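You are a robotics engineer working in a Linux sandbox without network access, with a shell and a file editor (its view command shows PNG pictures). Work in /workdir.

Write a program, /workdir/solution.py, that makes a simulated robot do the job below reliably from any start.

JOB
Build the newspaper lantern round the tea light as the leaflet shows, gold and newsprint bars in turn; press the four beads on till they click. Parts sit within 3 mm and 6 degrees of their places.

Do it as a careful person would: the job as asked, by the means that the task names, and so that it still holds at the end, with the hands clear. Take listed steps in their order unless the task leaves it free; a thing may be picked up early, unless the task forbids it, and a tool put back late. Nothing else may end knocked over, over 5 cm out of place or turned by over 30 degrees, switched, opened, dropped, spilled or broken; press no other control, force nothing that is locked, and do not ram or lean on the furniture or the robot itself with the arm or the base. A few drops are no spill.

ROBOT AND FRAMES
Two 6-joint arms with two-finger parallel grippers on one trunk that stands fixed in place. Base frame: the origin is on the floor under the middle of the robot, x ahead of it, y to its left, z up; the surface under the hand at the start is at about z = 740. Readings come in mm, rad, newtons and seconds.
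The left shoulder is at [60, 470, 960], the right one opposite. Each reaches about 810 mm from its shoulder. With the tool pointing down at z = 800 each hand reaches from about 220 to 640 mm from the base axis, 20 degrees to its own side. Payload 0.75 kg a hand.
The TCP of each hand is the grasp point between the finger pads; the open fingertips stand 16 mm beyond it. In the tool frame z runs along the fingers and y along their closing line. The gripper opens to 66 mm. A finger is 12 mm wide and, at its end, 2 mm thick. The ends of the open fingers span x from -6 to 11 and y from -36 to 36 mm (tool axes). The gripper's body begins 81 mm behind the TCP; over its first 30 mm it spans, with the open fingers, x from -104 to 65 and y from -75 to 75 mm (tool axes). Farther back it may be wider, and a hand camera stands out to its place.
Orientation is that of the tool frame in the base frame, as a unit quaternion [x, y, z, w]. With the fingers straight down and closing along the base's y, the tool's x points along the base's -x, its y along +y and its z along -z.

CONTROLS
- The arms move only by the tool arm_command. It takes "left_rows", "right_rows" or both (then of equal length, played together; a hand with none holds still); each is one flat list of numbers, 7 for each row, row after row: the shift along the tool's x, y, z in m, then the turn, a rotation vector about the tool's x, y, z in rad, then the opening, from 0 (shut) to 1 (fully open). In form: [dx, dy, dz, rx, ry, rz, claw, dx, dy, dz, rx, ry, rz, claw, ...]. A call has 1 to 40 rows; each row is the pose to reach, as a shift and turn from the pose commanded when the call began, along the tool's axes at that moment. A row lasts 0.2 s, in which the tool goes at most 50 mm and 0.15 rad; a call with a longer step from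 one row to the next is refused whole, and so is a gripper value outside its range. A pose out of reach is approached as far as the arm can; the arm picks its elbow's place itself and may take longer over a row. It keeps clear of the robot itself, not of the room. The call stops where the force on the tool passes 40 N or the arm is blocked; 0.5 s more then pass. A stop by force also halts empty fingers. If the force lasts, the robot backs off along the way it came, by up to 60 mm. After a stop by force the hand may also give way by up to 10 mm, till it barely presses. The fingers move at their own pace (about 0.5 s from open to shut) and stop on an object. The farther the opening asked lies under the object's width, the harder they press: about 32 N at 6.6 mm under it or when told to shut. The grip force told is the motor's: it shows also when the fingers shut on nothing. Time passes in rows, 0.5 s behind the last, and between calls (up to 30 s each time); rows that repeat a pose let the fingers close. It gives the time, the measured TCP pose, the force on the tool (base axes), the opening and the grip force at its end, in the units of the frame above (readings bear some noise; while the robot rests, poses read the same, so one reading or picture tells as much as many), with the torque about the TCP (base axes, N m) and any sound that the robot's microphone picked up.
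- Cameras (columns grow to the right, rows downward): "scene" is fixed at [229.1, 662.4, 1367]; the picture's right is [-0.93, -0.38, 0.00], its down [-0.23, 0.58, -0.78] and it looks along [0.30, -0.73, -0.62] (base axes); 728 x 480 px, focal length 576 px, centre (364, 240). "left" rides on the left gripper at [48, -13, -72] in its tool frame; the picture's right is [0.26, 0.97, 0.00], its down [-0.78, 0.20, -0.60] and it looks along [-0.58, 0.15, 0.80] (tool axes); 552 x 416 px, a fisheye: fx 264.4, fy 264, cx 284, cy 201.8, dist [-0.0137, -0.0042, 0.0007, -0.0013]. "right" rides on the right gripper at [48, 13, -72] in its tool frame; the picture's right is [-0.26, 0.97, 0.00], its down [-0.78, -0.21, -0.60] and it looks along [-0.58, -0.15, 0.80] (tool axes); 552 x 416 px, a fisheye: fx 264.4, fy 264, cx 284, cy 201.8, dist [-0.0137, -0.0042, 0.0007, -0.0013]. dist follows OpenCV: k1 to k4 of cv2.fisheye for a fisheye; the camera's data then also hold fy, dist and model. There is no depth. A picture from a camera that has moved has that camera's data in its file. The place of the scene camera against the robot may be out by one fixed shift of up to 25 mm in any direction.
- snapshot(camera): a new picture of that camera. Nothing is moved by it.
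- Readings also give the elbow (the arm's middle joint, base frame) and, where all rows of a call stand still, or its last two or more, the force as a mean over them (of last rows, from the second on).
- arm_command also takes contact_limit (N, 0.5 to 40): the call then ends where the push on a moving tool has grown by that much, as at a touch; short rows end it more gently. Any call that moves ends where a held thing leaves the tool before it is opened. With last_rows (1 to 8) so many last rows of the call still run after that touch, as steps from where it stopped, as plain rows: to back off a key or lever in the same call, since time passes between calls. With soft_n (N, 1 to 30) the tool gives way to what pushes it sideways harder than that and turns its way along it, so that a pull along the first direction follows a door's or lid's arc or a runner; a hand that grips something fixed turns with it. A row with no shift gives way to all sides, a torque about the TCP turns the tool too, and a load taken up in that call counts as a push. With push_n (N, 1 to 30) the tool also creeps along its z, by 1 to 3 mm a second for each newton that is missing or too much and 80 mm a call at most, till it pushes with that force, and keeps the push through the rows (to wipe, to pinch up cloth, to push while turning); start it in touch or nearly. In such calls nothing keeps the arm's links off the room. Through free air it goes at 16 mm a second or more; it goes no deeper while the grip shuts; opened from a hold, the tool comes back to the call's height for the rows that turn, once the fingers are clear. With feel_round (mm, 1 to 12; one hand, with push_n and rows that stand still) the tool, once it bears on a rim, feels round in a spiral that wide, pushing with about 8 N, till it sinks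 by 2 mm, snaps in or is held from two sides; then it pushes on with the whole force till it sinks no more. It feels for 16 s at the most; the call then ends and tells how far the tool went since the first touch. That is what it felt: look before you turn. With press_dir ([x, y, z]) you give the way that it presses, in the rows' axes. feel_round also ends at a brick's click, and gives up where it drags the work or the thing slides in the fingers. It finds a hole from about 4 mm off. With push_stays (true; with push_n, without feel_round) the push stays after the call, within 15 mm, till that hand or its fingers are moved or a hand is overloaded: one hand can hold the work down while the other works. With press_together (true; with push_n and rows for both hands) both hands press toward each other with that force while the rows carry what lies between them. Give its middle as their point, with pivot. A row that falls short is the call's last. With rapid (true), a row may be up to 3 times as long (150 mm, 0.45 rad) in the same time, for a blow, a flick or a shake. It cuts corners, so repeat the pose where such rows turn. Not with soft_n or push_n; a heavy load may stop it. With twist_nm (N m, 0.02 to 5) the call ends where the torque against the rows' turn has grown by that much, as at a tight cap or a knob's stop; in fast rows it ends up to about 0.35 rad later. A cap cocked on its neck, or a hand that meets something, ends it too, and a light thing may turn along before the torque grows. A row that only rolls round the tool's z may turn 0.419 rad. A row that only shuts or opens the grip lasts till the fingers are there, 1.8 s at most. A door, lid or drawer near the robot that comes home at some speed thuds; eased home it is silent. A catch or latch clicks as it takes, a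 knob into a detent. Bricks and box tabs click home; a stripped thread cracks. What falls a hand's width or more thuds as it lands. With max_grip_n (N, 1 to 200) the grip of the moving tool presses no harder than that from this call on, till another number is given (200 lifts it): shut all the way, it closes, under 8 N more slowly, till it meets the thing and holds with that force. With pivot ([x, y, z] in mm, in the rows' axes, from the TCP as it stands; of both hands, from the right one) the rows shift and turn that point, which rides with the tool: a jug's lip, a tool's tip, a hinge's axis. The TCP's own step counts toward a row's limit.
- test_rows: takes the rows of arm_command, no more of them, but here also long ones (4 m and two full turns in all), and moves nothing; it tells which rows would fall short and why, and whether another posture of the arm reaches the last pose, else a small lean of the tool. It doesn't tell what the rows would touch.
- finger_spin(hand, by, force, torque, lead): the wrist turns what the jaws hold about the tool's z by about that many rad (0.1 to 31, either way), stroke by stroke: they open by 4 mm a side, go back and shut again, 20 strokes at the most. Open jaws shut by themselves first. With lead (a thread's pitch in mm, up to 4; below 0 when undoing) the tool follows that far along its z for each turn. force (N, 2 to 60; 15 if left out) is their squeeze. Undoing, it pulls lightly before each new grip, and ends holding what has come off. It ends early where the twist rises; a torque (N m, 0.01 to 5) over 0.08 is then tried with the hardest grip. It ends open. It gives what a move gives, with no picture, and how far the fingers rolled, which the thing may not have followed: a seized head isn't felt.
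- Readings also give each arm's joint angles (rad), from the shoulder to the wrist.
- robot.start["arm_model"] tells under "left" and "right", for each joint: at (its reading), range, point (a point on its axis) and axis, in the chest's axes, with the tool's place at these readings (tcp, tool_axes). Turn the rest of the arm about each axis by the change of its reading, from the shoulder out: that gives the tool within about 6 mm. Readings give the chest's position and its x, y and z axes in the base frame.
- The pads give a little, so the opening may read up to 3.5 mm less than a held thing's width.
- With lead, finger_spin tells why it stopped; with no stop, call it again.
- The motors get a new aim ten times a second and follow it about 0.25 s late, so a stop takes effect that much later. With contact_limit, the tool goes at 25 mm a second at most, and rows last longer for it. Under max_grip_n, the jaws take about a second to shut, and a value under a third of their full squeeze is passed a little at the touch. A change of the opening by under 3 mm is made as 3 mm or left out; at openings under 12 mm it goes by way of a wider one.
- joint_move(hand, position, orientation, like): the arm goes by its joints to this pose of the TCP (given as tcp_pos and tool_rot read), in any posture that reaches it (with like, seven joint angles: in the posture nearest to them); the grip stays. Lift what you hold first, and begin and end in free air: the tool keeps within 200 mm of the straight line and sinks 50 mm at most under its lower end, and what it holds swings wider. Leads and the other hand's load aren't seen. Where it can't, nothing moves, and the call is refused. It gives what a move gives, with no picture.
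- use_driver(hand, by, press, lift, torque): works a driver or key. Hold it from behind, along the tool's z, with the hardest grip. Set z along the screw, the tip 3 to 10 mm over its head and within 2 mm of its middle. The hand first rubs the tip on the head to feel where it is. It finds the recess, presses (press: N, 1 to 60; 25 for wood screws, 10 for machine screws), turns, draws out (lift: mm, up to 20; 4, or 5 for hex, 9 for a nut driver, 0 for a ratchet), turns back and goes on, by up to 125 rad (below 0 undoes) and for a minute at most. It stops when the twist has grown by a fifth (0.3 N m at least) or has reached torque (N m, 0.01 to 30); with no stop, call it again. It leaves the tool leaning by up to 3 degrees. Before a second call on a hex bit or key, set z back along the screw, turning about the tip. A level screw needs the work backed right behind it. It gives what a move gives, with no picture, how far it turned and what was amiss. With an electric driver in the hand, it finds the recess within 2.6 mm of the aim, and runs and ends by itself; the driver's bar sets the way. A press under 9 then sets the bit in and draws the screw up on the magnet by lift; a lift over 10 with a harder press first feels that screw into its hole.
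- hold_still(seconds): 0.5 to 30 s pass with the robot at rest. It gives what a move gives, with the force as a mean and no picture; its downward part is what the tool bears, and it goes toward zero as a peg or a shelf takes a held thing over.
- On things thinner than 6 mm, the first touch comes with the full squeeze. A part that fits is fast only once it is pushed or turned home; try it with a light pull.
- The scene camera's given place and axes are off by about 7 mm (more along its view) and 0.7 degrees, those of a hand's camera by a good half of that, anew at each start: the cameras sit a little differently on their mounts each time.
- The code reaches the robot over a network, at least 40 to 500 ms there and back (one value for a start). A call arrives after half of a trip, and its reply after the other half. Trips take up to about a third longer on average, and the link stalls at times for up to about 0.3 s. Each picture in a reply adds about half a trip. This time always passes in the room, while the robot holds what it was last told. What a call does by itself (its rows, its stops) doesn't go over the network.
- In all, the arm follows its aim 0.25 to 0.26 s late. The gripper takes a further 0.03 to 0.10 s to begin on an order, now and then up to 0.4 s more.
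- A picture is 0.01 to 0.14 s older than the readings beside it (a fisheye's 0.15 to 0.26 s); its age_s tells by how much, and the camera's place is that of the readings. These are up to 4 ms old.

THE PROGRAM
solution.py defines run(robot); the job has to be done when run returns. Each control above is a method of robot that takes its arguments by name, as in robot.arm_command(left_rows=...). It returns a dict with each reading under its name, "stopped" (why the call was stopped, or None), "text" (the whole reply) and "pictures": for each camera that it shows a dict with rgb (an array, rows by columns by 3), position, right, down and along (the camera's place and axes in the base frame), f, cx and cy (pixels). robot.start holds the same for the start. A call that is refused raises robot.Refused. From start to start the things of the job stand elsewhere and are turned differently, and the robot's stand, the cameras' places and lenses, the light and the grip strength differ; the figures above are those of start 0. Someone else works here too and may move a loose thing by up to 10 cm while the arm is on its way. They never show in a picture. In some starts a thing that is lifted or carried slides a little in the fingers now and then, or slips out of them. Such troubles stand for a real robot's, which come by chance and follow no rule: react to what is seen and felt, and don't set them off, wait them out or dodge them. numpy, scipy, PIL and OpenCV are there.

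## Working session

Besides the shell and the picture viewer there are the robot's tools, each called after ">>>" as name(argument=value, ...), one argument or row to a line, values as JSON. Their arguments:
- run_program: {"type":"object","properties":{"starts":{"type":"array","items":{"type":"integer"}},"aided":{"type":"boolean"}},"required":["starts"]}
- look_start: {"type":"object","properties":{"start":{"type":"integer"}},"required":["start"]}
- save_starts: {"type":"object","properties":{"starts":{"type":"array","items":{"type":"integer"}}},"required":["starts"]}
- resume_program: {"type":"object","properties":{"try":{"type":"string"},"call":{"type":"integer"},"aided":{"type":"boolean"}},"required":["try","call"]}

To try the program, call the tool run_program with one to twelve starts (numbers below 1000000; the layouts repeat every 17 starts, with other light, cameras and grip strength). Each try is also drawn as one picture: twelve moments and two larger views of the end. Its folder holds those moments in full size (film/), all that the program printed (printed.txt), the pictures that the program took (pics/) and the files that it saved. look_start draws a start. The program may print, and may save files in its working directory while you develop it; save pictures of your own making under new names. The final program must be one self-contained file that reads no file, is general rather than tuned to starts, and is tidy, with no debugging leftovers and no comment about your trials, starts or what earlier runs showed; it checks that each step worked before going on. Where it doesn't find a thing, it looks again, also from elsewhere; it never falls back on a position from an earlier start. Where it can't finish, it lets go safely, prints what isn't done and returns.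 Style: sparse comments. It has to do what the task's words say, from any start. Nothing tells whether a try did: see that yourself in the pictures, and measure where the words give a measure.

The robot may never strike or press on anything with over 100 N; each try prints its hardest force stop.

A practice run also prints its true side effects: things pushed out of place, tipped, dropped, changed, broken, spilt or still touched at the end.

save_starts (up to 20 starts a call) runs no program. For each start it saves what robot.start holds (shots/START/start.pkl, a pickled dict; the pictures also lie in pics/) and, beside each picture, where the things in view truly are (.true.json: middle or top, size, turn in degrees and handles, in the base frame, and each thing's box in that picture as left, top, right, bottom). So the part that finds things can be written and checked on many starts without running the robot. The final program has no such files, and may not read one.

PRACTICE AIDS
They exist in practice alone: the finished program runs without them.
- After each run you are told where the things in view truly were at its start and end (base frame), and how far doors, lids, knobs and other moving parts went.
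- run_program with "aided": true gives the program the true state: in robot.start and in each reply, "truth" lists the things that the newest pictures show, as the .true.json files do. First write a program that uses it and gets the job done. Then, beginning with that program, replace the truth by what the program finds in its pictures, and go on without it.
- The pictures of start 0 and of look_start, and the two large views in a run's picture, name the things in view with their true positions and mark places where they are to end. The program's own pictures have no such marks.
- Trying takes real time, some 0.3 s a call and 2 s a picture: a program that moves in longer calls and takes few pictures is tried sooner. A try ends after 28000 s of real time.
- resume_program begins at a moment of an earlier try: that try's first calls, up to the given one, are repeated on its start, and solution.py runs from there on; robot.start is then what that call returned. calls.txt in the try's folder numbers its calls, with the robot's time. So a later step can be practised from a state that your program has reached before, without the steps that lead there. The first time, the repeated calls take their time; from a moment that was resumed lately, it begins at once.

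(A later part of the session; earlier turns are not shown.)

```bash
cd /workdir; cat src/h_see.py src/i_cell.py
```

```text
# ---------------------------------------------------------------- finding things in pictures

def plane(xs, ys, z):
    """Points of a level plane as a picture: x along the rows, y down the columns."""
    return np.stack(np.broadcast_arrays(xs[None, :], ys[:, None], float(z)), -1)


def find_site(view):
    """The rough pose of the board and the foot, from a view whose camera is given in the base frame."""
    xs, ys, table = np.arange(0, 1000, 5.0), np.arange(-800, 800, 5.0), 740 + BOARD_THICK
    maps = np.zeros((len(ys), len(xs), 2), np.float32)
    for k, (stuff, z) in enumerate(((BLUE, table), (BROWN, table + FOOT_TOP))):
        pixels = view.project(plane(xs, ys, z))
        maps[..., k] = view.sample((view.level > -0.95) * (view.likeness(stuff, 0.12) - 0.3), pixels) * view.shows(pixels)
    best = (-np.inf,)
    for yaw in np.arange(-0.4, 0.41, 0.05):
        x, y, _ = np.moveaxis(plane(np.arange(-250, 251, 5.0), np.arange(-380, 381, 5.0), 0) @ rz(yaw), -1, 0)
        foot, out = beyond_foot(x, y) < 0, beyond_board(x, y)
        pattern = np.float32(np.dstack([(out < 0) * 1.0 - (out > 0) * (out < 50) - 4 * foot, 3 * foot]))
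        _, score, _, (i, j) = cv2.minMaxLoc(cv2.matchTemplate(maps, pattern, cv2.TM_CCORR))
        best = max(best, (score, yaw, xs[i] + 250, ys[j] + 380))
    return pose(rz(best[1]), (*best[2:], table))


SURFACE = plane(np.arange(-204, 301, 2.0), np.arange(-480, 481, 2.0), 0)
SURFACE[..., 2] = blur(floor_height(SURFACE[..., 0], SURFACE[..., 1]), 3)


def top_view(kind, views, known):
    """How much each spot of the work surface looks like a part of this kind, leaving out the known balls."""
    points, total, weights = SURFACE + (kind.under + kind.bulk[:, 2].mean()) * UP, 0, 0.03
    for view in views:
        free, eye = view.free.copy(), view.camera[:3, 3]
        radii = (known[:, 3] + 1.5) * view.focal[0] / np.linalg.norm(known[:, :3] - eye, axis=1)
        for (x, y), radius in zip(view.project(known[:, :3]), radii):
            cv2.circle(free, (round(x), round(y)), round(radius) + 1, 0, -1)
        pixels, away = view.project(points), eye - points
        weight = view.shows(pixels, 4) * view.sample(free, pixels) * (230 * away[..., 2] / np.sum(away ** 2, -1)) ** 2
        total, weights = total + weight * np.sqrt(view.sample(view.evidence(kind), pixels)), weights + weight
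    return cv2.morphologyEx(np.float32((total / weights) ** 2), cv2.MORPH_TOPHAT, np.ones((21, 21)))


def likely_spots(kind, views, known, count):
    """Where the footprint of a kind fits the top view best: x, y and yaw."""
    top, grid = top_view(kind, views, known), plane(*[np.arange(-84, 85, 2.0)] * 2, 0)
    best, yaws = np.zeros(top.shape), np.zeros(top.shape)
    for yaw in np.arange(0, kind.period + 0.01, 0.08):
        away = (cdist(grid[..., :2].reshape(-1, 2), kind.bulk[:, :2] @ rz(-yaw)[:2, :2]) - kind.bulk[:, 3]).min(1)
        inside, around = away < 0, (away > 4) & (away < 12)
        score = cv2.filter2D(top, -1, np.float32(inside / inside.sum() - around / around.sum()).reshape(grid.shape[:2]))
        yaws[score > best], best = yaw, np.maximum(best, score)
    spots = []
    while len(spots) < count and best.max() > 0.15:
        at = np.unravel_index(np.argmax(best), best.shape)
        spots.append(np.r_[SURFACE[at][:2], yaws[at]])
        local = (SURFACE - SURFACE[at]) @ rz(yaws[at])
        best[np.hypot(np.maximum(np.abs(local[..., 0]) - kind.bulk[:, 0].max(), 0), local[..., 1]) < 14] = 0
    return spots


def resting(kind, spots, roll):
    """The poses in which a part with that roll comes to lie at many spots (x, y, yaw)."""
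    points, radii = kind.bulk[:, :3] @ rx(roll).T, kind.bulk[:, 3]
    if kind is BEAD:
        points, radii = points - kind.under * UP, 0 * radii
    c, s = np.cos(spots[:, 2:]), np.sin(spots[:, 2:])
    x, y = spots[:, :1] + c * points[:, 0] - s * points[:, 1], spots[:, 1:2] + s * points[:, 0] + c * points[:, 1]
    need = radii - BOARD_THICK
    for out, top in ((beyond_board(x, y), 0), (beyond_foot(x, y), FOOT_TOP)):
        need = np.where(out < radii, top + np.sqrt(np.maximum(radii ** 2 - np.maximum(out, 0) ** 2, 0)), need)
    pitches = np.arange(-0.3, 0.31, 0.025) if kind in BARS else np.zeros(1)
    heights = ((need - points[:, 2])[:, None] + pitches[:, None] * points[:, 0]).max(2)
    lowest = np.argmin(heights + np.abs(pitches), 1)
    places = np.tile(np.eye(4), (len(spots), 1, 1))
    places[:, :3, :3] = Rotation.from_euler('ZYX', np.c_[spots[:, 2], pitches[lowest], np.full(len(spots), roll)]).as_matrix()
    places[:, :3, 3] = np.c_[spots[:, :2], heights.min(1)]
    return places


def rings(centres, normals, radius):
    across = unit(np.cross(normals, (0.31, 0.53, 0.79)))
    return np.array([centres + x * across + y * np.cross(normals, across) for x, y, _ in circle(radius, 10)])


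def hole_darkness(view, centres, normals):
    """How much darker than its surround the mouth of each of many holes shows, and how squarely it is seen."""
    inside, around = (np.array([view.sample(view.level, view.project(points)) for points in rings(centres, normals, radius)])
                      for radius in (1.4, 4.8))
    pixels, facing = view.project(centres), np.sum(unit(view.camera[:3, 3] - centres) * normals, -1)
    return np.percentile(around, 25, axis=0) - inside.mean(0), facing * view.shows(pixels) * view.sample(view.free, pixels)


def agreement(kind, views, places):
    """For each of many poses: how well the part's looks show on it and not beside it, and how well its holes show."""
    def placed(points):
        return np.array(points) @ places[:, :3, :3].transpose(0, 2, 1) + places[:, None, :3, 3]

    probes, looks, seen, holes = placed(kind.probes), 0, 0.1, 0
    for view in views:
        pixels, near = view.project(probes), (230 / np.linalg.norm(view.camera[:3, 3] - places[0, :3, 3])) ** 2
        weight = near * view.shows(pixels) * view.sample(view.free, pixels)
        looks, seen = looks + (weight * view.sample(view.evidence(kind), pixels)) @ kind.signs, seen + weight.mean(1)
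        if kind.holes:
            centres = placed([hole.centre for hole in kind.holes])
            dark, facing = hole_darkness(view, centres, placed([h.centre + h.axes[:, 2] for h in kind.holes]) - centres)
            holes = holes + near / 2 * np.sum(np.clip((facing - 0.25) / 0.4, 0, 1) * (np.clip(dark / 0.8, 0, 1) - 0.25), 1)
    return (looks + holes) / seen


def spot_of(place):
    return np.r_[place[:2, 3], yaw_of(place)]


def lay(kind, views, spot, rolls=(0, 0.25, -0.25, 0.5, -0.5, np.pi / 2)):
    """How well the best resting pose near a spot (x, y, yaw) agrees with the views, and that pose."""
    steps = np.arange(-3, 4)
    grid = np.stack(np.meshgrid(steps, steps, steps / 60 if kind.period else [0]), -1).reshape(-1, 3)
    views, best = [view for view in views if view.shows(view.project((*spot[:2], 0)), -20)], (-np.inf,)
    for roll in rolls if kind in BARS else (0,):
        centre = spot
        for step in (2.5, 0.8):
            places = resting(kind, centre + step * grid, roll)
            score = agreement(kind, views, places) - 2e-3 * np.linalg.norm(grid * (1, 1, 60), axis=1)
            centre, place = centre + step * grid[np.argmax(score)], places[np.argmax(score)]
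        level = np.ptp(floor_height(*moved(place, kind.bulk)[:, :2].T)) == 0
        score = score.max() - (0.3 if level else 0.01) * np.sin(2 * abs(roll))
        if score > best[0]:
            best = score, place
    return best


NORMALS = sphere(3000)


class Disc:
    """The circle that a bead makes in a view, sought within some reach of where its centre is expected."""

    def __init__(self, view, others, centre, reach):
        eye = view.camera[:3, 3]
        axes, far = swing(UP, centre - eye), np.linalg.norm(centre - eye)
        pixel = far / view.focal[0]
        radius = BEAD_RADIUS - 0.4 * pixel
        grid = plane(*[np.arange(-reach - 12, reach + 12.1, 0.5)] * 2, 0)
        away, pixels = np.linalg.norm(grid, axis=-1), view.project(centre + grid @ axes.T)
        green = view.sample(np.clip(view.green / (view.rgb[..., 1] + 12) / 0.12 - 0.6, 0, 1), pixels) * view.shows(pixels)
        near = away[2 * reach:-2 * reach, 2 * reach:-2 * reach]
        fill = cv2.filter2D(green, -1, np.float32((2.0 * (near < radius) - (near < 12)) / np.sum(near < radius)))
        at = np.unravel_index(np.argmax(fill - 0.08 * (away / reach) ** 2 - (away > reach)), fill.shape)
        guess = found = grid[at] + radius * UP
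        ways, offsets, stiffness = circle(1, 48), np.arange(-3.5, 2.6, 0.1), np.diag([0.25, 0.25, 11])
        for width in np.maximum((1.2, 0.6, 0.35, 0.25), pixel / 2):
            pixels = view.project(centre + (found * (1, 1, 0) + ways[:, None] * (found[2] + offsets)[:, None]) @ axes.T)
            profiles = view.sample(view.green, pixels)
            fall = -30 * pixel * gaussian_filter1d(profiles, 8 * pixel, 1, order=1, mode='nearest')
            outside = np.array([np.interp(offsets + 2 * pixel, offsets, profile) for profile in profiles])
            score = np.maximum(fall - np.maximum(outside, 0), 0)
            k = np.argmax(score * np.exp(-0.5 * (offsets / (2 * width + 0.5)) ** 2), 1)
            peak = fall * np.exp(-0.5 * ((offsets - offsets[k, None]) / (1.5 * pixel)) ** 2)
            peak = np.maximum(peak - 0.7 * peak.max(1, keepdims=True), 1e-9)
            misses = peak @ offsets / peak.sum(1)
            strength = np.minimum(score[np.arange(len(k)), k] / 12, 1) * view.shows(pixels[:, -1])
            weight = strength / (1 + (misses / width / np.where(misses > 0, 2, 1)) ** 2) ** 2 / (2 * width) ** 2
            weighted = (ways + UP).T * weight
            step = np.linalg.solve(weighted @ (ways + UP) + stiffness, weighted @ misses + stiffness @ (guess - found))
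            found = found + step
        self.cover = np.mean((np.abs(misses - (ways + UP) @ step) < 1.5 * width) & (strength > 0.3))
        self.view, self.others, self.fill, self.ray = view, others, fill[at], unit(centre + axes[:, :2] @ found[:2] - eye)
        self.expected, self.centre = centre, eye + self.ray * far * radius / found[2]
        along = np.outer(self.ray, self.ray)
        self.weight = self.cover ** 2 * ((np.eye(3) - along) / (0.2 + pixel / 4) ** 2 + along / (0.018 * far) ** 2)

    def hole_signs(self, turn):
        """How much speaks for or against the bead's hole in each of the NORMALS of a frame."""
        view, normals, eye = self.view, NORMALS @ turn.T, self.view.camera[:3, 3]
        mouths = eye + self.ray * np.linalg.norm(self.expected - eye) + BEAD.under * normals
        inside, around = (view.sample(view.shade, view.project(rings(mouths, normals, radius))) for radius in (1.5, 4.7))
        dark = np.percentile(around, 15, axis=0) - inside.mean(0)
        rays = (rings(self.expected + BEAD.under * normals, normals, 3)[::2] - eye).reshape(-1, 3)
        free = np.all((cast(self.others, eye, unit(rays))[0] > np.linalg.norm(rays, axis=1) - 3).reshape(-1, len(normals)), 0)
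        return free * np.clip((-normals @ self.ray - 0.2) / 0.3, 0, 1) * (np.clip(dark, 0, 0.8) - 0.06)


class BeadFit:
    """Like Fit, for a bead, whose outline tells nothing of its turn."""

    def __init__(self, sights, guess, spread, reaches, prior, hinge):
        centre, axes = prior[:3, 3], (prior @ hinge)[:3, :3]
        discs = [Disc(view, others, guess[:3, 3], min(reaches[0], 14))
                 for view, _, others in sights if view.shows(view.project(centre))]
        self.discs = [disc for disc in discs if disc.cover > 0.25 and disc.fill > 0.2]
        stiffness, move = axes / np.square(spread[:3]) @ axes.T, np.zeros(3)
        shares = np.ones(len(self.discs))
        for _ in range(3 if self.discs else 0):
            weights = [share * disc.weight for share, disc in zip(shares, self.discs)]
            move = np.linalg.solve(sum(weights) + stiffness, sum(w @ (d.centre - centre) for w, d in zip(weights, self.discs)))
            shares = [1 / (1 + np.sum(np.cross(d.centre - centre - move, d.ray) ** 2) / 2) for d in self.discs]
        self.place, self.count = shift(*move) @ prior, 16 * len(self.discs)
        self.cover = max((min(1.0, 2 * disc.cover) * share for share, disc in zip(shares, self.discs)), default=0.0)

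    def hole_signs(self, turn=np.eye(3)):
        return sum((disc.hole_signs(turn) for disc in self.discs), np.zeros(len(NORMALS)))


def hole_from(signs, least=0.08):
    """The direction from a bead's centre to its hole, if the signs are clear."""
    log('  hole', round(signs.max(), 2), NORMALS[np.argmax(signs)])
    return unit(np.maximum(signs - 0.7 * signs.max(), 0) @ NORMALS) if signs.max() > least else None


# ---------------------------------------------------------------- moving about and looking

class Trouble(Exception):
    """A step did not go as it should."""


def dome(elevations, count):
    return np.array([rz(a) @ ry(-e)[:, 0] for e in elevations for a in np.arange(count) * TAU / count])


STEEP, SLANT, LOW, AROUND = dome((0.85, 1.1, 1.4), 8), dome((0.75, 1.0), 12), dome((0.65,), 16), dome((0.45, 0.7, 0.95), 18)
DETOURS = ((0, 0), (0, 0.2), (0.2, 0), (0, 0.4), (0.45, 0), (0.3, 0.4))


class Cell:
    """The two hands among the parts."""

    def __init__(self, robot):
        self.robot, self.hands = robot, [Hand(robot, 'left'), Hand(robot, 'right')]
        self.parts, self.lost = [], [Part(kind) for kind in KINDS for _ in range(kind.count)]
        self.foot, self.wall, self.stale, self.in_vain = pose(), 152.0, True, 0

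    def other(self, hand):
        return self.hands[hand is self.hands[0]]

    def lose(self, part, how):
        if part.hand:
            part.hand.let_go()
        part.seat, self.stale = None, True
        self.parts.remove(part)
        self.lost.append(part)
        raise Trouble(f'a {part.kind.name} {how}')

    def check(self, hand):
        """Raises if the hand has lost what it held or its last move was cut short."""
        if hand.load and ('left the tool' in (hand.stopped or '') or hand.width < hand.load.hold.widths[0] / 2):
            self.lose(hand.load, 'slipped from the fingers')
        if hand.stopped:
            raise Trouble(hand.stopped)

    def bulk(self, without=None):
        return np.vstack([FITTINGS, BOARD_RIM] + [p.bulk for p in self.parts if p is not without and not p.hand])

    def gap(self, tools, width, bulk):
        near = cKDTree(tools[:, :3, 3]).query(bulk[:, :3], distance_upper_bound=230)[0] < np.inf
        return np.minimum(gripper_gap(tools, width, bulk[near]), ground_gap(tools, width, self.wall))

    def rate(self, hand, tools, widths, bulk, rises=(0,), comfort=6.0):
        """A cost for each tool pose, and for the way up from it; infinite where it won't do."""
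        flat = tools.reshape(-1, 4, 4)
        cost = np.maximum(strain(hand.gauge.joints(flat)), strain(hand.gauge.joints(raised(flat, rises[-1]))) - 1)
        gap = np.full(len(flat), 80.0)
        for rise in rises:
            for width in widths:
                fit = np.flatnonzero(cost < np.inf)
                if len(fit):
                    gap[fit] = np.minimum(gap[fit], self.gap(raised(flat[fit], rise), width, bulk))
                    cost[gap < 0.1 * comfort] = np.inf
        return (cost + 3 * np.maximum(1 - gap / comfort, 0) ** 2).reshape(tools.shape[:-2])

    def cheapest(self, hand, tools, fees, *terms):
        """The least sum of fee and rate among many tool poses, and its index."""
        flat, fees = tools.reshape(-1, 4, 4), np.broadcast_to(fees, tools.shape[:-2]).ravel()
        least, best = fees + strain(hand.gauge.joints(flat)), (np.inf, 0)
        for batch in np.array_split(np.argsort(least), len(flat) // 100 + 1):
            if least[batch[0]] >= best[0]:
                break
            cost = fees[batch] + self.rate(hand, flat[batch], *terms)
            best = min(best, (cost.min(), batch[np.argmin(cost)]))
        return best[0], np.unravel_index(best[1], tools.shape[:-2])

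    @staticmethod
    def arm_bulk(hand, q):
        tool, wrist = hand.gauge.tool(q), hand.gauge.tool(q * [1, 1, 1, 1, 0, 1])
        forearm = carry(tool, (0, 0, -HAND)) - np.arange(1, 6)[:, None] * 60 * wrist[:3, 2]
        return np.vstack([moved(tool, ARM_BULK), balls([forearm], 45)])

    def apart(self, hand, path, bulk):
        """The room between an arm and a set of balls, at each point of its path."""
        own = np.array([self.arm_bulk(hand, q) for q in path])
        return (np.linalg.norm(own[:, :, None, :3] - bulk[:, :3], axis=-1) - own[..., 3:] - bulk[:, 3]).min((1, 2))

    def route(self, hand, goal):
        """Joint readings along a way to the goal, raised, swung out and drawn in as far as need be.

        With it comes the room to spare from the things below and from the other arm.
        """
        count = int(np.abs((goal - hand.q) * [4, 4, 3, 2, 2, 1]).max() / 0.25) + 5
        share = np.linspace(0, 1, 2 * count + 1)[:, None]
        other, bulk, ways = self.other(hand), self.bulk(), []
        for (out, back), lift in product(DETOURS, (0, 0.05, 0.1, 0.16, 0.24, 0.34, 0.48)):
            hump = np.abs(np.sin(np.pi * share)) ** 0.7 * [-out, -lift - back, 1.2 * back, 0, 0, 0]
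            path = np.clip(hand.q + (goal - hand.q) * share + hump, LOWEST, HIGHEST)
            tools = np.array([hand.gauge.tool(q) for q in path])
            gap = self.gap(tools, max(hand.width, hand.opening), bulk)
            if hand.load:
                places, load = tools @ hand.load.grasp, hand.load.kind.bulk
                gap = np.minimum(gap, load_gap(places, load, bulk))
                gap = np.minimum(gap, [np.min(moved(p, load) @ [0, 0, 1, -1]) for p in places])
            gaps = np.array([gap, self.apart(hand, path, self.arm_bulk(other, other.q))])
            gone = np.linalg.norm(tools[:, :3, 3] - tools[[0, -1], None, :3, 3], axis=2)
            spare = (gaps - np.minimum((gaps[:, [0, -1], None] + 0.15 * gone).min(1) - 2, 25)).min(1)
            ways.append((min(*spare, 0) - 6 * (out + back + lift), path[2::2], spare))
            if spare.min() >= 0 or (spare[0] > -4 and spare[1] >= 0 and lift > 0.4):
                break
        return max(ways, key=first)[1:]

    def travel(self, hand, tool):
        goal, other = hand.gauge.exact_joints(tool), self.other(hand)
        if strain(goal) == np.inf:
            raise Trouble('a pose is out of reach')
        hand.sync()
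        if not other.load and self.apart(hand, [goal], self.arm_bulk(other, other.q))[0] < 20:
            self.park(other)
        path, spare = self.route(hand, goal)
        if spare[1] < -5:
            self.park(hand if other.load else other)
            path, spare = self.route(hand, goal)
        if spare.min() < -2:
            log('  tight route', spare)
        if spare.min() < -22:
            raise Trouble('there is no free way')
        hand.trim = np.zeros(6)
        hand.follow(path)
        self.check(hand)

    def park(self, hand):
        """Takes a hand out of the way, and tells whether it had to move."""
        home = backward(hand.side, pose(DOWN, (330, hand.side * 400, 1000)))
        if np.abs(hand.q - home).max() < 0.1:
            return False
        hand.sync()
        hand.follow(self.route(hand, home)[0])
        self.check(hand)
        return True

    def blockers(self, hand):
        other = self.other(hand)
        return finger_bodies(hand.tool, hand.width) + finger_bodies(other.tool, other.width) + [(PALM, other.tool)]

    def bodies(self, without=None):
        return [p.body for p in self.parts if p is not without] + [(TABLE_TOP, pose())]

    def look(self, hand, picture=None):
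        """Takes a picture and lets the board and the foot in it correct the arm's gauge."""
        picture = picture or hand.snapshot()
        doubt, tool = hand.gauge.doubt(hand.q), hand.tool
        view = View(picture, tool @ hand.mount)
        sights = [(view, BOARD + FOOT, self.blockers(hand) + self.bodies())]
        sure = np.diag(doubt)[:3].max() < 5
        for reaches in ((10, 4, 4), (40, 20, 8, 4, 4))[not sure:]:
            fit = Fit(sights, pose(), doubt, reaches, hinge=tool)
            view.trusted = fit.cover > 0.6 and fit.count > 15
            if view.trusted:
                hand.gauge.learn(hand.q, inv(fit.place) @ tool, fit.spread)
                break
        view.camera, view.blockers = hand.tool @ hand.mount, self.blockers(hand)
        log('  look', hand.name, twist(inv(tool) @ hand.tool) * [1, 1, 1, 57, 57, 57], round(fit.cover, 2), fit.count)
        return view

    def fit(self, part, views, spread, reaches, hinge=np.eye(4), rise=0):
        others = self.bodies(part) + [(BOARD, pose()), (FOOT + PEGS, self.foot)]
        sights = [(view, part.kind.shape, view.blockers + others) for view in views]
        fit = (BeadFit if part.kind is BEAD else Fit)(sights, shift(z=rise) @ part.place, spread, reaches, part.place, hinge)
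        log('  fit', part.kind.name, twist(inv(part.place) @ fit.place) * [1, 1, 1, 57, 57, 57], round(fit.cover, 2), fit.count)
        return fit

    def vantage(self, hands, points, directions, distances, fees=0.0, avoid=None):
        """Brings the camera of one of the hands to see some points from one of the directions, and tells which hand."""
        target = points.mean(0)
        eyes = np.array([target + d * directions for d in distances]).reshape(-1, 3)
        fees = np.ravel([fees + np.zeros(len(directions)) + 0.7 * k for k in range(len(distances))])
        along = unit(target - eyes)
        across = unit(np.cross(along, UP + [1e-3, 0, 0]))
        frames = np.tile(np.eye(4), (len(eyes), 1, 1))
        frames[:, :3] = np.stack([np.cross(across, along), across, along, eyes], -1)
        options = [(np.inf, None, None)] * 5
        for hand in hands:
            # The target is to show just above the fingertips.
            tools = frames[:, None] @ [pose(rz(a) @ ry(0.3)) @ shift(*-hand.mount[:3, 3]) for a in np.arange(8) * TAU / 8]
            cost = 0.4 * self.rate(hand, tools, (GAPE,), self.bulk(), comfort=150) + fees[:, None]
            other = self.other(hand)
            stands = avoid or [other.q]
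            bulk, there = np.vstack([self.arm_bulk(other, q) for q in stands]), other.gauge.tool(stands[0])
            screens = finger_bodies(there, other.width) + [(PALM, there)] if other.load else []
            screens += [(TOWER, pose())] * bool(beyond_foot(*target[:2]) > 0 and self.parts)
            for i, j in zip(*np.unravel_index(np.argsort(cost, None), cost.shape)):
                if cost[i, j] >= options[-1][0]:
                    break
                hidden = cast(screens, eyes[i], unit(points - eyes[i]))[0] < np.linalg.norm(points - eyes[i], axis=1) - 3
                q = hand.gauge.exact_joints(tools[i, j])
                room = self.apart(hand, [q], bulk)[0] if other.load else np.inf
                if strain(q) < np.inf and room > 8:
                    total = cost[i, j] + 6 * hidden.mean() + 0.1 * np.abs(q - hand.q).max() + max(1.5 - room / 30, 0)
                    options = sorted(options + [(total, hand, tools[i, j])], key=first)[:-1]
        for need, (cost, hand, tool) in product((-5, -20), options):
            if hand and (not self.other(hand).load or self.route(hand, hand.gauge.exact_joints(tool))[1].min() > need):
                log('  vantage', hand.name, round(cost, 2), hand.gauge.exact_joints(tool))
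                hand.opening = GAPE
                if np.abs(hand.gauge.exact_joints(tool) - hand.q).max() > 0.1:
                    self.travel(hand, tool)
                return hand
        if any(self.other(hand).load and self.park(hand) for hand in hands):
            return self.vantage(hands, points, directions, distances, fees[:len(directions)], avoid)
        raise Trouble('there is no view of the work')
```

```bash
cd /workdir; cat src/j_find.py; sed -n 1,230p src/k_job.py
```

```text
# ---------------------------------------------------------------- finding the parts

LOOKOUTS = np.array([(x, side * y, 0.0) for side in (1, -1) for x, y in ((-90, 85), (70, 85), (70, 235), (-90, 235))])


def awkward(part):
    """Whether a part may lie otherwise than flat on the board."""
    return part.kind is BEAD or part.place[2, 2] < 0.995 or beyond_board(*part.bulk[:, :2].T).max() > -5


class Finder(Cell):
    def calibrate(self, hand):
        """Finds how the camera truly sits on the hand, from pictures of the fingers at two openings."""
        shots = [(self.robot.start['pictures'][hand.name], hand.width)]
        hand.grip(30)
        shots.append((hand.snapshot(), hand.width))
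        hand.grip(GAPE)
        sights = [(View(picture, hand.mount),
                   [finger(side, [(z, xs, np.add(ys, width / 2)) for z, xs, ys in FINGER_END]) for side in (-1, 1)], [])
                  for picture, width in shots]
        fit = Fit(sights, pose(), [3] * 3 + [0.005] * 3, (25, 10, 4, 4))
        log('calibrate', twist(fit.place), fit.cover)
        hand.mount = inv(fit.place) @ hand.mount

    def locate(self, hand):
        """Finds the board and the foot with one hand's camera, from where it is or else from elsewhere."""
        for spot in (None, (300, 210), (400, 310), (400, 120)):
            if spot:
                hand.jump(backward(hand.side, pose(ry(-0.25) @ DOWN, (spot[0], hand.side * spot[1], 1060))))
            picture = hand.snapshot() if spot else self.robot.start['pictures'][hand.name]
            hand.gauge = Gauge(hand.side, find_site(View(picture, forward(hand.side, hand.q) @ hand.mount)))
            if self.look(hand, picture).trusted:
                return
        raise Trouble('the board with the foot is not to be seen')

    def free_hands(self):
        return [hand for hand in self.hands if not hand.load]

    def lies(self, part, place, views):
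        """Notes where a loose part lies, and of a bead how clear it is which way its hole points."""
        part.place, part.views = place, views
        self.wall = max(self.wall, part.bulk[:, 0].max() + 8)
        if part.kind is BEAD:
            near = sorted(views, key=lambda view: np.linalg.norm(view.camera[:3, 3] - place[:3, 3]))[:5]
            fit = self.fit(part, near, (4, 4, 1), (10,))
            hole = hole_from(signs := fit.hole_signs())
            part.place = pose(None if hole is None else swing(-UP, hole), fit.place[:3, 3])
            part.plain = signs.max() > 0.25

    def close_views(self, place, count=2):
        """Close views of a spot, one after the other, from all round it."""
        point = place[None, :3, 3]
        directions, distances = (SLANT, (175, 205)) if count == 2 else (LOW, (150, 180))
        fees = 2 * (directions @ place[:3, 0]) ** 2 * (count == 2)
        for _ in range(count):
            view = self.look(self.vantage(self.free_hands(), point, directions, distances, fees))
            facing = unit(directions[:, :2]) @ unit(view.camera[:2, 3] - point[0, :2])
            fees = fees + 6 * ((1 + facing) / 2) ** (count - 1)
            yield view

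    def study(self, part):
        """Looks more closely at a part that may lie awkwardly; at a bead till its hole shows, if it does."""
        part.studied, views, kind = True, [], part.kind
        for view in self.close_views(part.place, 4 if kind is BEAD else 2):
            views.append(view)
            if len(views) == 2:
                score, place = lay(kind, views, spot_of(part.place))
                log('  study', kind.name, round(score, 2), twist(place))
                if score < 0.5 * kind.clear:
                    self.lose(part, 'is not where it was')
                views += part.views * bool(np.linalg.norm((place - part.place)[:3, 3]) < 12)
            if len(views) >= 2:
                self.lies(part, lay(kind, views, spot_of(place))[1], views)
                if part.plain:
                    return

    def search(self, views, thorough):
        """Looks for the lost parts in the views. If thorough, it goes and checks doubtful finds."""
        enough = max(0.85 - 0.15 * self.in_vain, 0.55)
        for kind in KINDS:
            wanted = [part for part in self.lost if part.kind is kind]
            known = np.vstack([FITTINGS] + [part.bulk for part in self.parts])
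            spots = likely_spots(kind, views, known, len(wanted) + 2) if wanted else []
            for score, place in sorted((lay(kind, views, spot) for spot in spots), key=lambda find: -find[0]):
                log('  find', kind.name, round(score, 2), twist(place))
                if not wanted or score < (enough - 0.35 if thorough else 1) * kind.clear:
                    break
                if load_gap(place[None], kind.bulk, known)[0] < -3.5:
                    continue
                seen = views
                if score < kind.clear:
                    seen = list(self.close_views(place))
                    score, place = lay(kind, seen, spot_of(place))
                    log('  closer', round(score, 2), twist(place))
                    if score < enough * kind.clear:
                        continue
                part = min(wanted, key=lambda p: np.linalg.norm((p.place - place)[:3, 3]))
                part.steady = np.linalg.norm((part.place - place)[:3, 3]) < 6
                part.studied = seen is not views and kind is not BEAD
                wanted.remove(part)
                self.lost.remove(part)
                self.parts.append(part)
                self.lies(part, place, seen)
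                known = np.vstack([known, part.bulk])

    def survey(self):
        """Looks over the work surface until the lost parts are found, first near where one was last."""
        views, points, self.stale = [], LOOKOUTS + 30 * rz(2.4 * self.in_vain)[:, 0] * bool(self.in_vain), False
        if self.parts:
            points = points[np.argsort(np.linalg.norm(points - self.lost[-1].place[:3, 3], axis=1))]
        for point in points:
            views.append(self.look(self.vantage(self.free_hands(), point[None], STEEP, (225, 255), 6 * (1 - STEEP[:, 2]))))
            if len(views) == len(points) or (self.parts and len(views) in (2, 4)):
                self.search(views, len(views) > 2)
            if not self.lost:
                break
        self.in_vain = self.in_vain + 1 if self.lost else 0


# ---------------------------------------------------------------- the job

def slot(x, y, z, yaw=0.0):
    return pose(rz(yaw), (x, y, z))


def layer(index):
    z = FOOT_TOP + BAR_HEIGHT * (index + 0.5)
    return [slot(0, s, z) if index % 2 else slot(s, 0, z, np.pi / 2) for s in (SPAN, -SPAN)]


STEPS = ([(LIGHT, [slot(0, 0, FOOT_TOP)])] + [(BARS[i % 2], layer(i)) for i in range(4)]
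         + [(CROWN, [slot(0, 0, 78)]), (BEAD, [slot(x, y, 89) for x, y in POSTS])])
LIFTS = (0, 15, 42)
PRESSES = ((0, 14), (12, 14), (0, 18), (7, 16))  # opening and force, tried in turn
LEANS = np.array([ry(a) @ rx(b) @ DOWN for a in np.arange(-1, 1.05, 0.1) for b in np.arange(-0.9, 0.95, 0.1)])


def offset(part, seat):
    """How far the part's points are from a seat, sideways and upward, at the most."""
    points = part.kind.bulk[:, :3]
    moves = carry(part.place, points) - np.array([carry(seat @ turn, points) for turn in part.kind.turns])
    moves = moves[np.argmin(np.abs(moves).sum((1, 2)))]
    if not part.kind.period:
        moves[:, :2] = moves[:, :2].mean(0)
    return np.linalg.norm(moves[:, :2], axis=1).max(), moves[:, 2].max()


def steep(tools):
    """No cost for tool poses that are steep enough for work over the foot, and an infinite one for the others."""
    return np.where((tools[..., 2, 2] < -0.53) & (np.abs(tools[..., 2, 1]) < 0.36), 0, np.inf)


def under_tips(turn, opening):
    """Where in the tool frame the centre of a bead is when the fingertips bear on it from above."""
    if opening:
        return TIP + np.sqrt(BEAD_RADIUS ** 2 - opening ** 2 / 4) * UP
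    return TIP - BEAD_RADIUS * turn[2] - (0, np.clip(12 * turn[2, 1], -1.2, 1.2), 0)


def lays(part):
    """Poses in which a held part can be let go on the board, each with a cost."""
    for lean in LEANS:
        place = pose(lean @ part.grasp[:3, :3])
        tilt = min(tilt_of(place), np.pi - tilt_of(place)) if part.kind.period else tilt_of(place)
        if part.kind is BEAD:
            # Let go half tipped, it would roll away.
            yield 6 * tilt + 8 * (0.45 < tilt < 1.25) + 10 * lean[2, 1] ** 2, shift(z=min(6 + 4 * tilt, 7.6)) @ place
        else:
            for drop in (0, 3, 6):
                yield (6 * tilt + 20 * abs(place[2, 0]) * (part.kind in BARS) + 0.3 * drop,
                       shift(z=drop - np.min(moved(place, part.kind.bulk) @ [0, 0, 1, -1])) @ place)


def patience(part):
    """The cost up to which a direct way is better than setting the part down for a new grip."""
    return 7 + 6 * part.handled


class Builder(Finder):
    def release_terms(self, part, seat):
        hold = part.kind.hold
        return (hold.widths[1], hold.loose), self.bulk(part), np.linspace(2, max(POST_TOP + 10 - seat[2, 3], 20), 4)

    def easiest(self, part, bulk):
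        """The easiest way to take a part up, never mind what for: cost, hand, hold, grip."""
        ways = []
        for hand in self.hands:
            for hold in part.kind.holds:
                grips, fees = part.kind.turns[:, None] @ hold.grips, hold.fees
                if hold is ANYHOW:
                    grips, fees = pose(part.place[:3, :3].T) @ grips, fees + 3 * tilt_of(part.place)
                cost, at = self.cheapest(hand, part.place @ grips, fees, (hold.wide,), bulk, LIFTS)
                ways.append((cost, hand, hold, grips[at]))
        return min(ways, key=first)

    def plans(self, part, seats, bulk):
        """For each seat the best way to take a part, for it or just to set it down anew: cost, hand, hold, grip."""
        kind, hold, plans = part.kind, part.kind.hold, [(np.inf,)] * len(seats)
        grips = kind.turns[:, None] @ hold.grips
        for hand in self.hands:
            take = hold.fees + self.rate(hand, part.place @ grips, (hold.wide,), bulk, LIFTS)
            for k, seat in enumerate(seats):
                tools = (self.foot @ seat @ kind.turns)[:, None] @ hold.grips
                cost, (_, best) = self.cheapest(hand, tools, take.min(0) + steep(tools), *self.release_terms(part, seat))
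                plans[k] = min(plans[k], (cost, hand, hold, grips[np.argmin(take[:, best]), best]), key=first)
        if max(map(first, plans)) > patience(part):
            cost, *way = self.easiest(part, bulk)
            plans = [min(plan, (cost + patience(part), *way), key=first) for plan in plans]
        return plans

    def outlook(self, part, spots, seat):
        """Roughly what it will cost to bring a part from each of the spots to a seat."""
        kind, costs = part.kind, []
        for hand in self.hands:
            tools = (self.foot @ seat @ kind.turns)[:, None] @ kind.hold.grips
            give = kind.hold.fees + (steep(tools) + self.rate(hand, tools, *self.release_terms(part, seat))).min(0)
            for k in np.argsort(give)[:6]:
                costs.append(give[k] + strain(hand.gauge.joints(spots[:, None] @ kind.turns @ kind.hold.grips[k])).min(1))
        return np.minimum(np.min(costs, 0), 30)

    def confirm(self, part, hand):
        """Looks whether a loose part still lies where it did, and refines its pose."""
        kind, view, turn = part.kind, self.look(hand), part.place[:3, :3]
        spread = (5, 5, 0.8) if kind is BEAD else (3, 3, 0.2, 0.003, 0.003, 0.1 if kind.period else 0.003)
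        fit = self.fit(part, [view], spread, (12, 5, 4), pose(turn.T))
        if fit.cover > 0.55 and fit.count > 8:
            part.place = fit.place
            return True
        if kind is BEAD:
            return False
        score, place = lay(kind, [view], spot_of(part.place), (roll_of(part.place),))
        log('  confirm', round(score, 2), twist(place))
        if score > kind.clear:
            part.place = place if kind.period else pose(turn, place[:3, 3])
        return score > kind.clear

    def pick(self, part, cost, hand, hold, grip):
        log('=====', part.kind.name, round(cost, 1), hand.name, part.kind.holds.index(hold), twist(part.place), twist(grip @ shift(*TIP) @ pose(DOWN)))
        kind, hover = part.kind, raised(part.place @ grip, LIFTS[-1])
        hand.opening = GAPE if self.gap(hover[None], GAPE, self.bulk())[0] > 12 else hold.wide
        self.travel(hand, hover)
        if not self.confirm(part, hand) and not part.steady:
            self.lose(part, 'is not where it was')
        hand.opening, part.steady = hold.wide, False
        for _ in range(3):
            hand.settle(part.place @ grip, TIP, (1.5, 0.9, 1.3), 3)
            self.check(hand)
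            self.confirm(part, hand)
            miss = twist(shift(*-TIP) @ inv(hand.tool) @ part.place @ grip @ shift(*TIP))
            if np.all(np.abs(miss[:3]) < (2.5, 1.6, 2.2)):
                break
        hand.grip(0)
        log('  shut', hand.width, miss * [1, 1, 1, 57, 57, 57])
        if not hold.widths[0] < hand.width < hold.widths[1] + (hold is BY_RODS) * 6:
            part.misses += 1
            hand.grip(max(hold.wide, hand.width + 8))
            self.lose(part, 'was not caught')
        grasp = shift(*TIP) @ untwist(miss * [1, 0, 1, 0, 1, 0]) @ shift(*-TIP) @ inv(grip)
        if kind in BARS and hand.width < BY_RODS.widths[1]:
            # The pads have turned it flat against them.
            grasp[:3, :3] = swing(grasp[:3, 1], [0, np.sign(grasp[1, 1]), 0]) @ grasp[:3, :3]
        hand.take(part, hold, grasp)
        hand.line(shift(z=40) @ hand.tool, 15)
        self.check(hand)

    def choose(self, kind, free):
        """A part for one of the free seats, such that the other parts suit the seats still to come, and its plan."""
        seats = free + [seat for other, later in STEPS for seat in later if other is kind and seat[2, 3] > free[0][2, 3]]
        loose = [part for part in self.parts if part.kind is kind and part.seat is None]
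        for squeeze in (0, 1.5, 3) if loose else ():
            plans = [self.plans(part, seats, self.bulk() - (0, 0, 0, squeeze)) for part in loose]
            costs = np.array([[min(plan[0], 100) + 2 * part.misses for plan in row] for part, row in zip(loose, plans)])
            pairs = zip(*linear_sum_assignment(np.where(np.arange(len(seats)) < len(free), costs - 200, 0.9 * costs)))
            cost, i, j = min((costs[i, j], i, j) for i, j in pairs if j < len(free))
            if cost < 100:
                loose[i].goal = seats[j]
                return loose[i], plans[i][j]
        raise Trouble(f'no {kind.name} is to be had')

    def fetch(self, kind, free):
        """Takes up a part for one of the free seats and tells with which hand."""
        part, plan = self.choose(kind, free)
        while awkward(part) and not part.studied:
            self.study(part)
            part, plan = self.choose(kind, free)
        self.pick(part, *plan)
        return part.hand

    def clear_the_back(self):
        """Brings forward a part that the lantern would later keep the hands from."""
        for part in self.parts:
            x, y = part.place[:2, 3]
            if x > 0 and beyond_foot(x, y) < 100 and not part.handled and not part.misses and part.kind is not LIGHT:
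                index = max(k for k, (kind, _) in enumerate(STEPS) if kind is part.kind)
                built = [moved(seat, kind.bulk) for kind, seats in STEPS[:index] for seat in seats]
                if self.easiest(part, np.vstack([self.bulk()] + built))[0] > self.easiest(part, self.bulk())[0] + 1.5:
                    if not part.studied:
                        self.study(part)
                    part.goal = min(STEPS[index][1], key=lambda seat: -y * seat[1, 3])
                    self.pick(part, *self.easiest(part, self.bulk() - (0, 0, 0, 0.5)))
                    self.set_down(part.hand)

    def inspect(self, hand):
        """Shows a held bead to the cameras till they have found its hole."""
        bead, watcher, centre = hand.load, self.other(hand), np.array([-105, 0, 130.0])
        turns = np.array([rz(a) @ ry(b) @ DOWN for a in np.arange(24) * TAU / 24 for b in np.arange(-1.5, 1.6, 0.25)])
        fit = self.fit(bead, [self.look(hand)], (2, 0.5, 2), (8,), inv(bead.grasp))
        bead.place, signs = fit.place, 0.6 * fit.hole_signs(hand.tool[:3, :3])
        tools = np.array([pose(turn, centre - turn @ bead.grasp[:3, 3]) for turn in turns])
        expected, between_pads = -bead.grasp[:3, 2], np.abs(NORMALS[:, 1]) < 0.7
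        for way in sorted((ry(a)[:, 2] for a in (0, -0.8, -1.65, 0.9)), key=lambda way: -way @ expected):
            if np.max(signs * between_pads) < 0.16:
                fees = 12 * (1 - turns @ way @ unit((-0.3, watcher.side, 0.1)))
                self.travel(hand, tools[self.cheapest(hand, tools, fees, (hand.width,), self.bulk(), (0,), 40)[1]])
                facing = sphere(300) @ hand.tool[:3, :3] @ way
                self.vantage([watcher], centre[None], sphere(300)[facing > 0.7], (140, 170, 200), 8 * (1 - facing[facing > 0.7]))
                signs += self.fit(bead, [self.look(watcher)], (4, 4, 4), (14,)).hole_signs(hand.tool[:3, :3])
        hole = hole_from(signs * between_pads)
        log('  hole in tool', hole, 'expected', expected)
        # A hole that shows nowhere is under a pad.
        bead.grasp[:3, :3] = swing(-UP, (0, 1, 0) if hole is None else hole)

    def set_down(self, hand):
        """Lays the held part on a free spot of the board, as nearly upright as the arm can."""
        part, bulk = hand.load, self.bulk()
        kind, loose = part.kind, part.hold.loose
        fees, places = (np.array(a) for a in zip(*lays(part)))
        gap = ground_gap(shift(y=170) @ places @ inv(part.grasp), loose, np.inf)
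        fees = fees + np.where(gap > 1, 3 * np.maximum(1 - gap / 6, 0) ** 2, np.inf)
        best = np.argsort(fees)[:5]
        spots = np.array([slot(x, y, 0, a) for x in range(-120, 81, 25) for y in range(-225, 226, 25)
                          for a in np.arange(12) * TAU / 12
                          if beyond_foot(x, y) > 25 and beyond_board(x, y) < (-55 if kind is BEAD else 0)])
        room = load_gap(spots @ places[best[0]], kind.bulk, bulk)
        spots, room = spots[room > 6], room[room > 6]
        flat = shift(z=kind.under) @ spots @ pose(rz(yaw_of(places[best[0]])))
        extra = (6 * np.maximum(1 - room / 40, 0) ** 2 + self.outlook(part, flat, part.goal)
                 + np.linalg.norm((spots - part.place)[:, :2, 3], axis=1) / 300)
        tools = spots[:, None] @ places[best] @ inv(part.grasp)
        cost, at = self.cheapest(hand, tools, extra[:, None] + fees[best], (hand.width, loose), bulk, LIFTS)
        log('  set down', round(cost, 1), twist(tools[at] @ part.grasp))
        if cost == np.inf:
            raise Trouble(f'there is no room to set a {kind.name} down')
        self.travel(hand, shift(z=35) @ tools[at])
        self.look(hand)
        hand.settle(tools[at], part.grasp[:3, 3], (4, 4, 2), 2)
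        self.check(hand)
```

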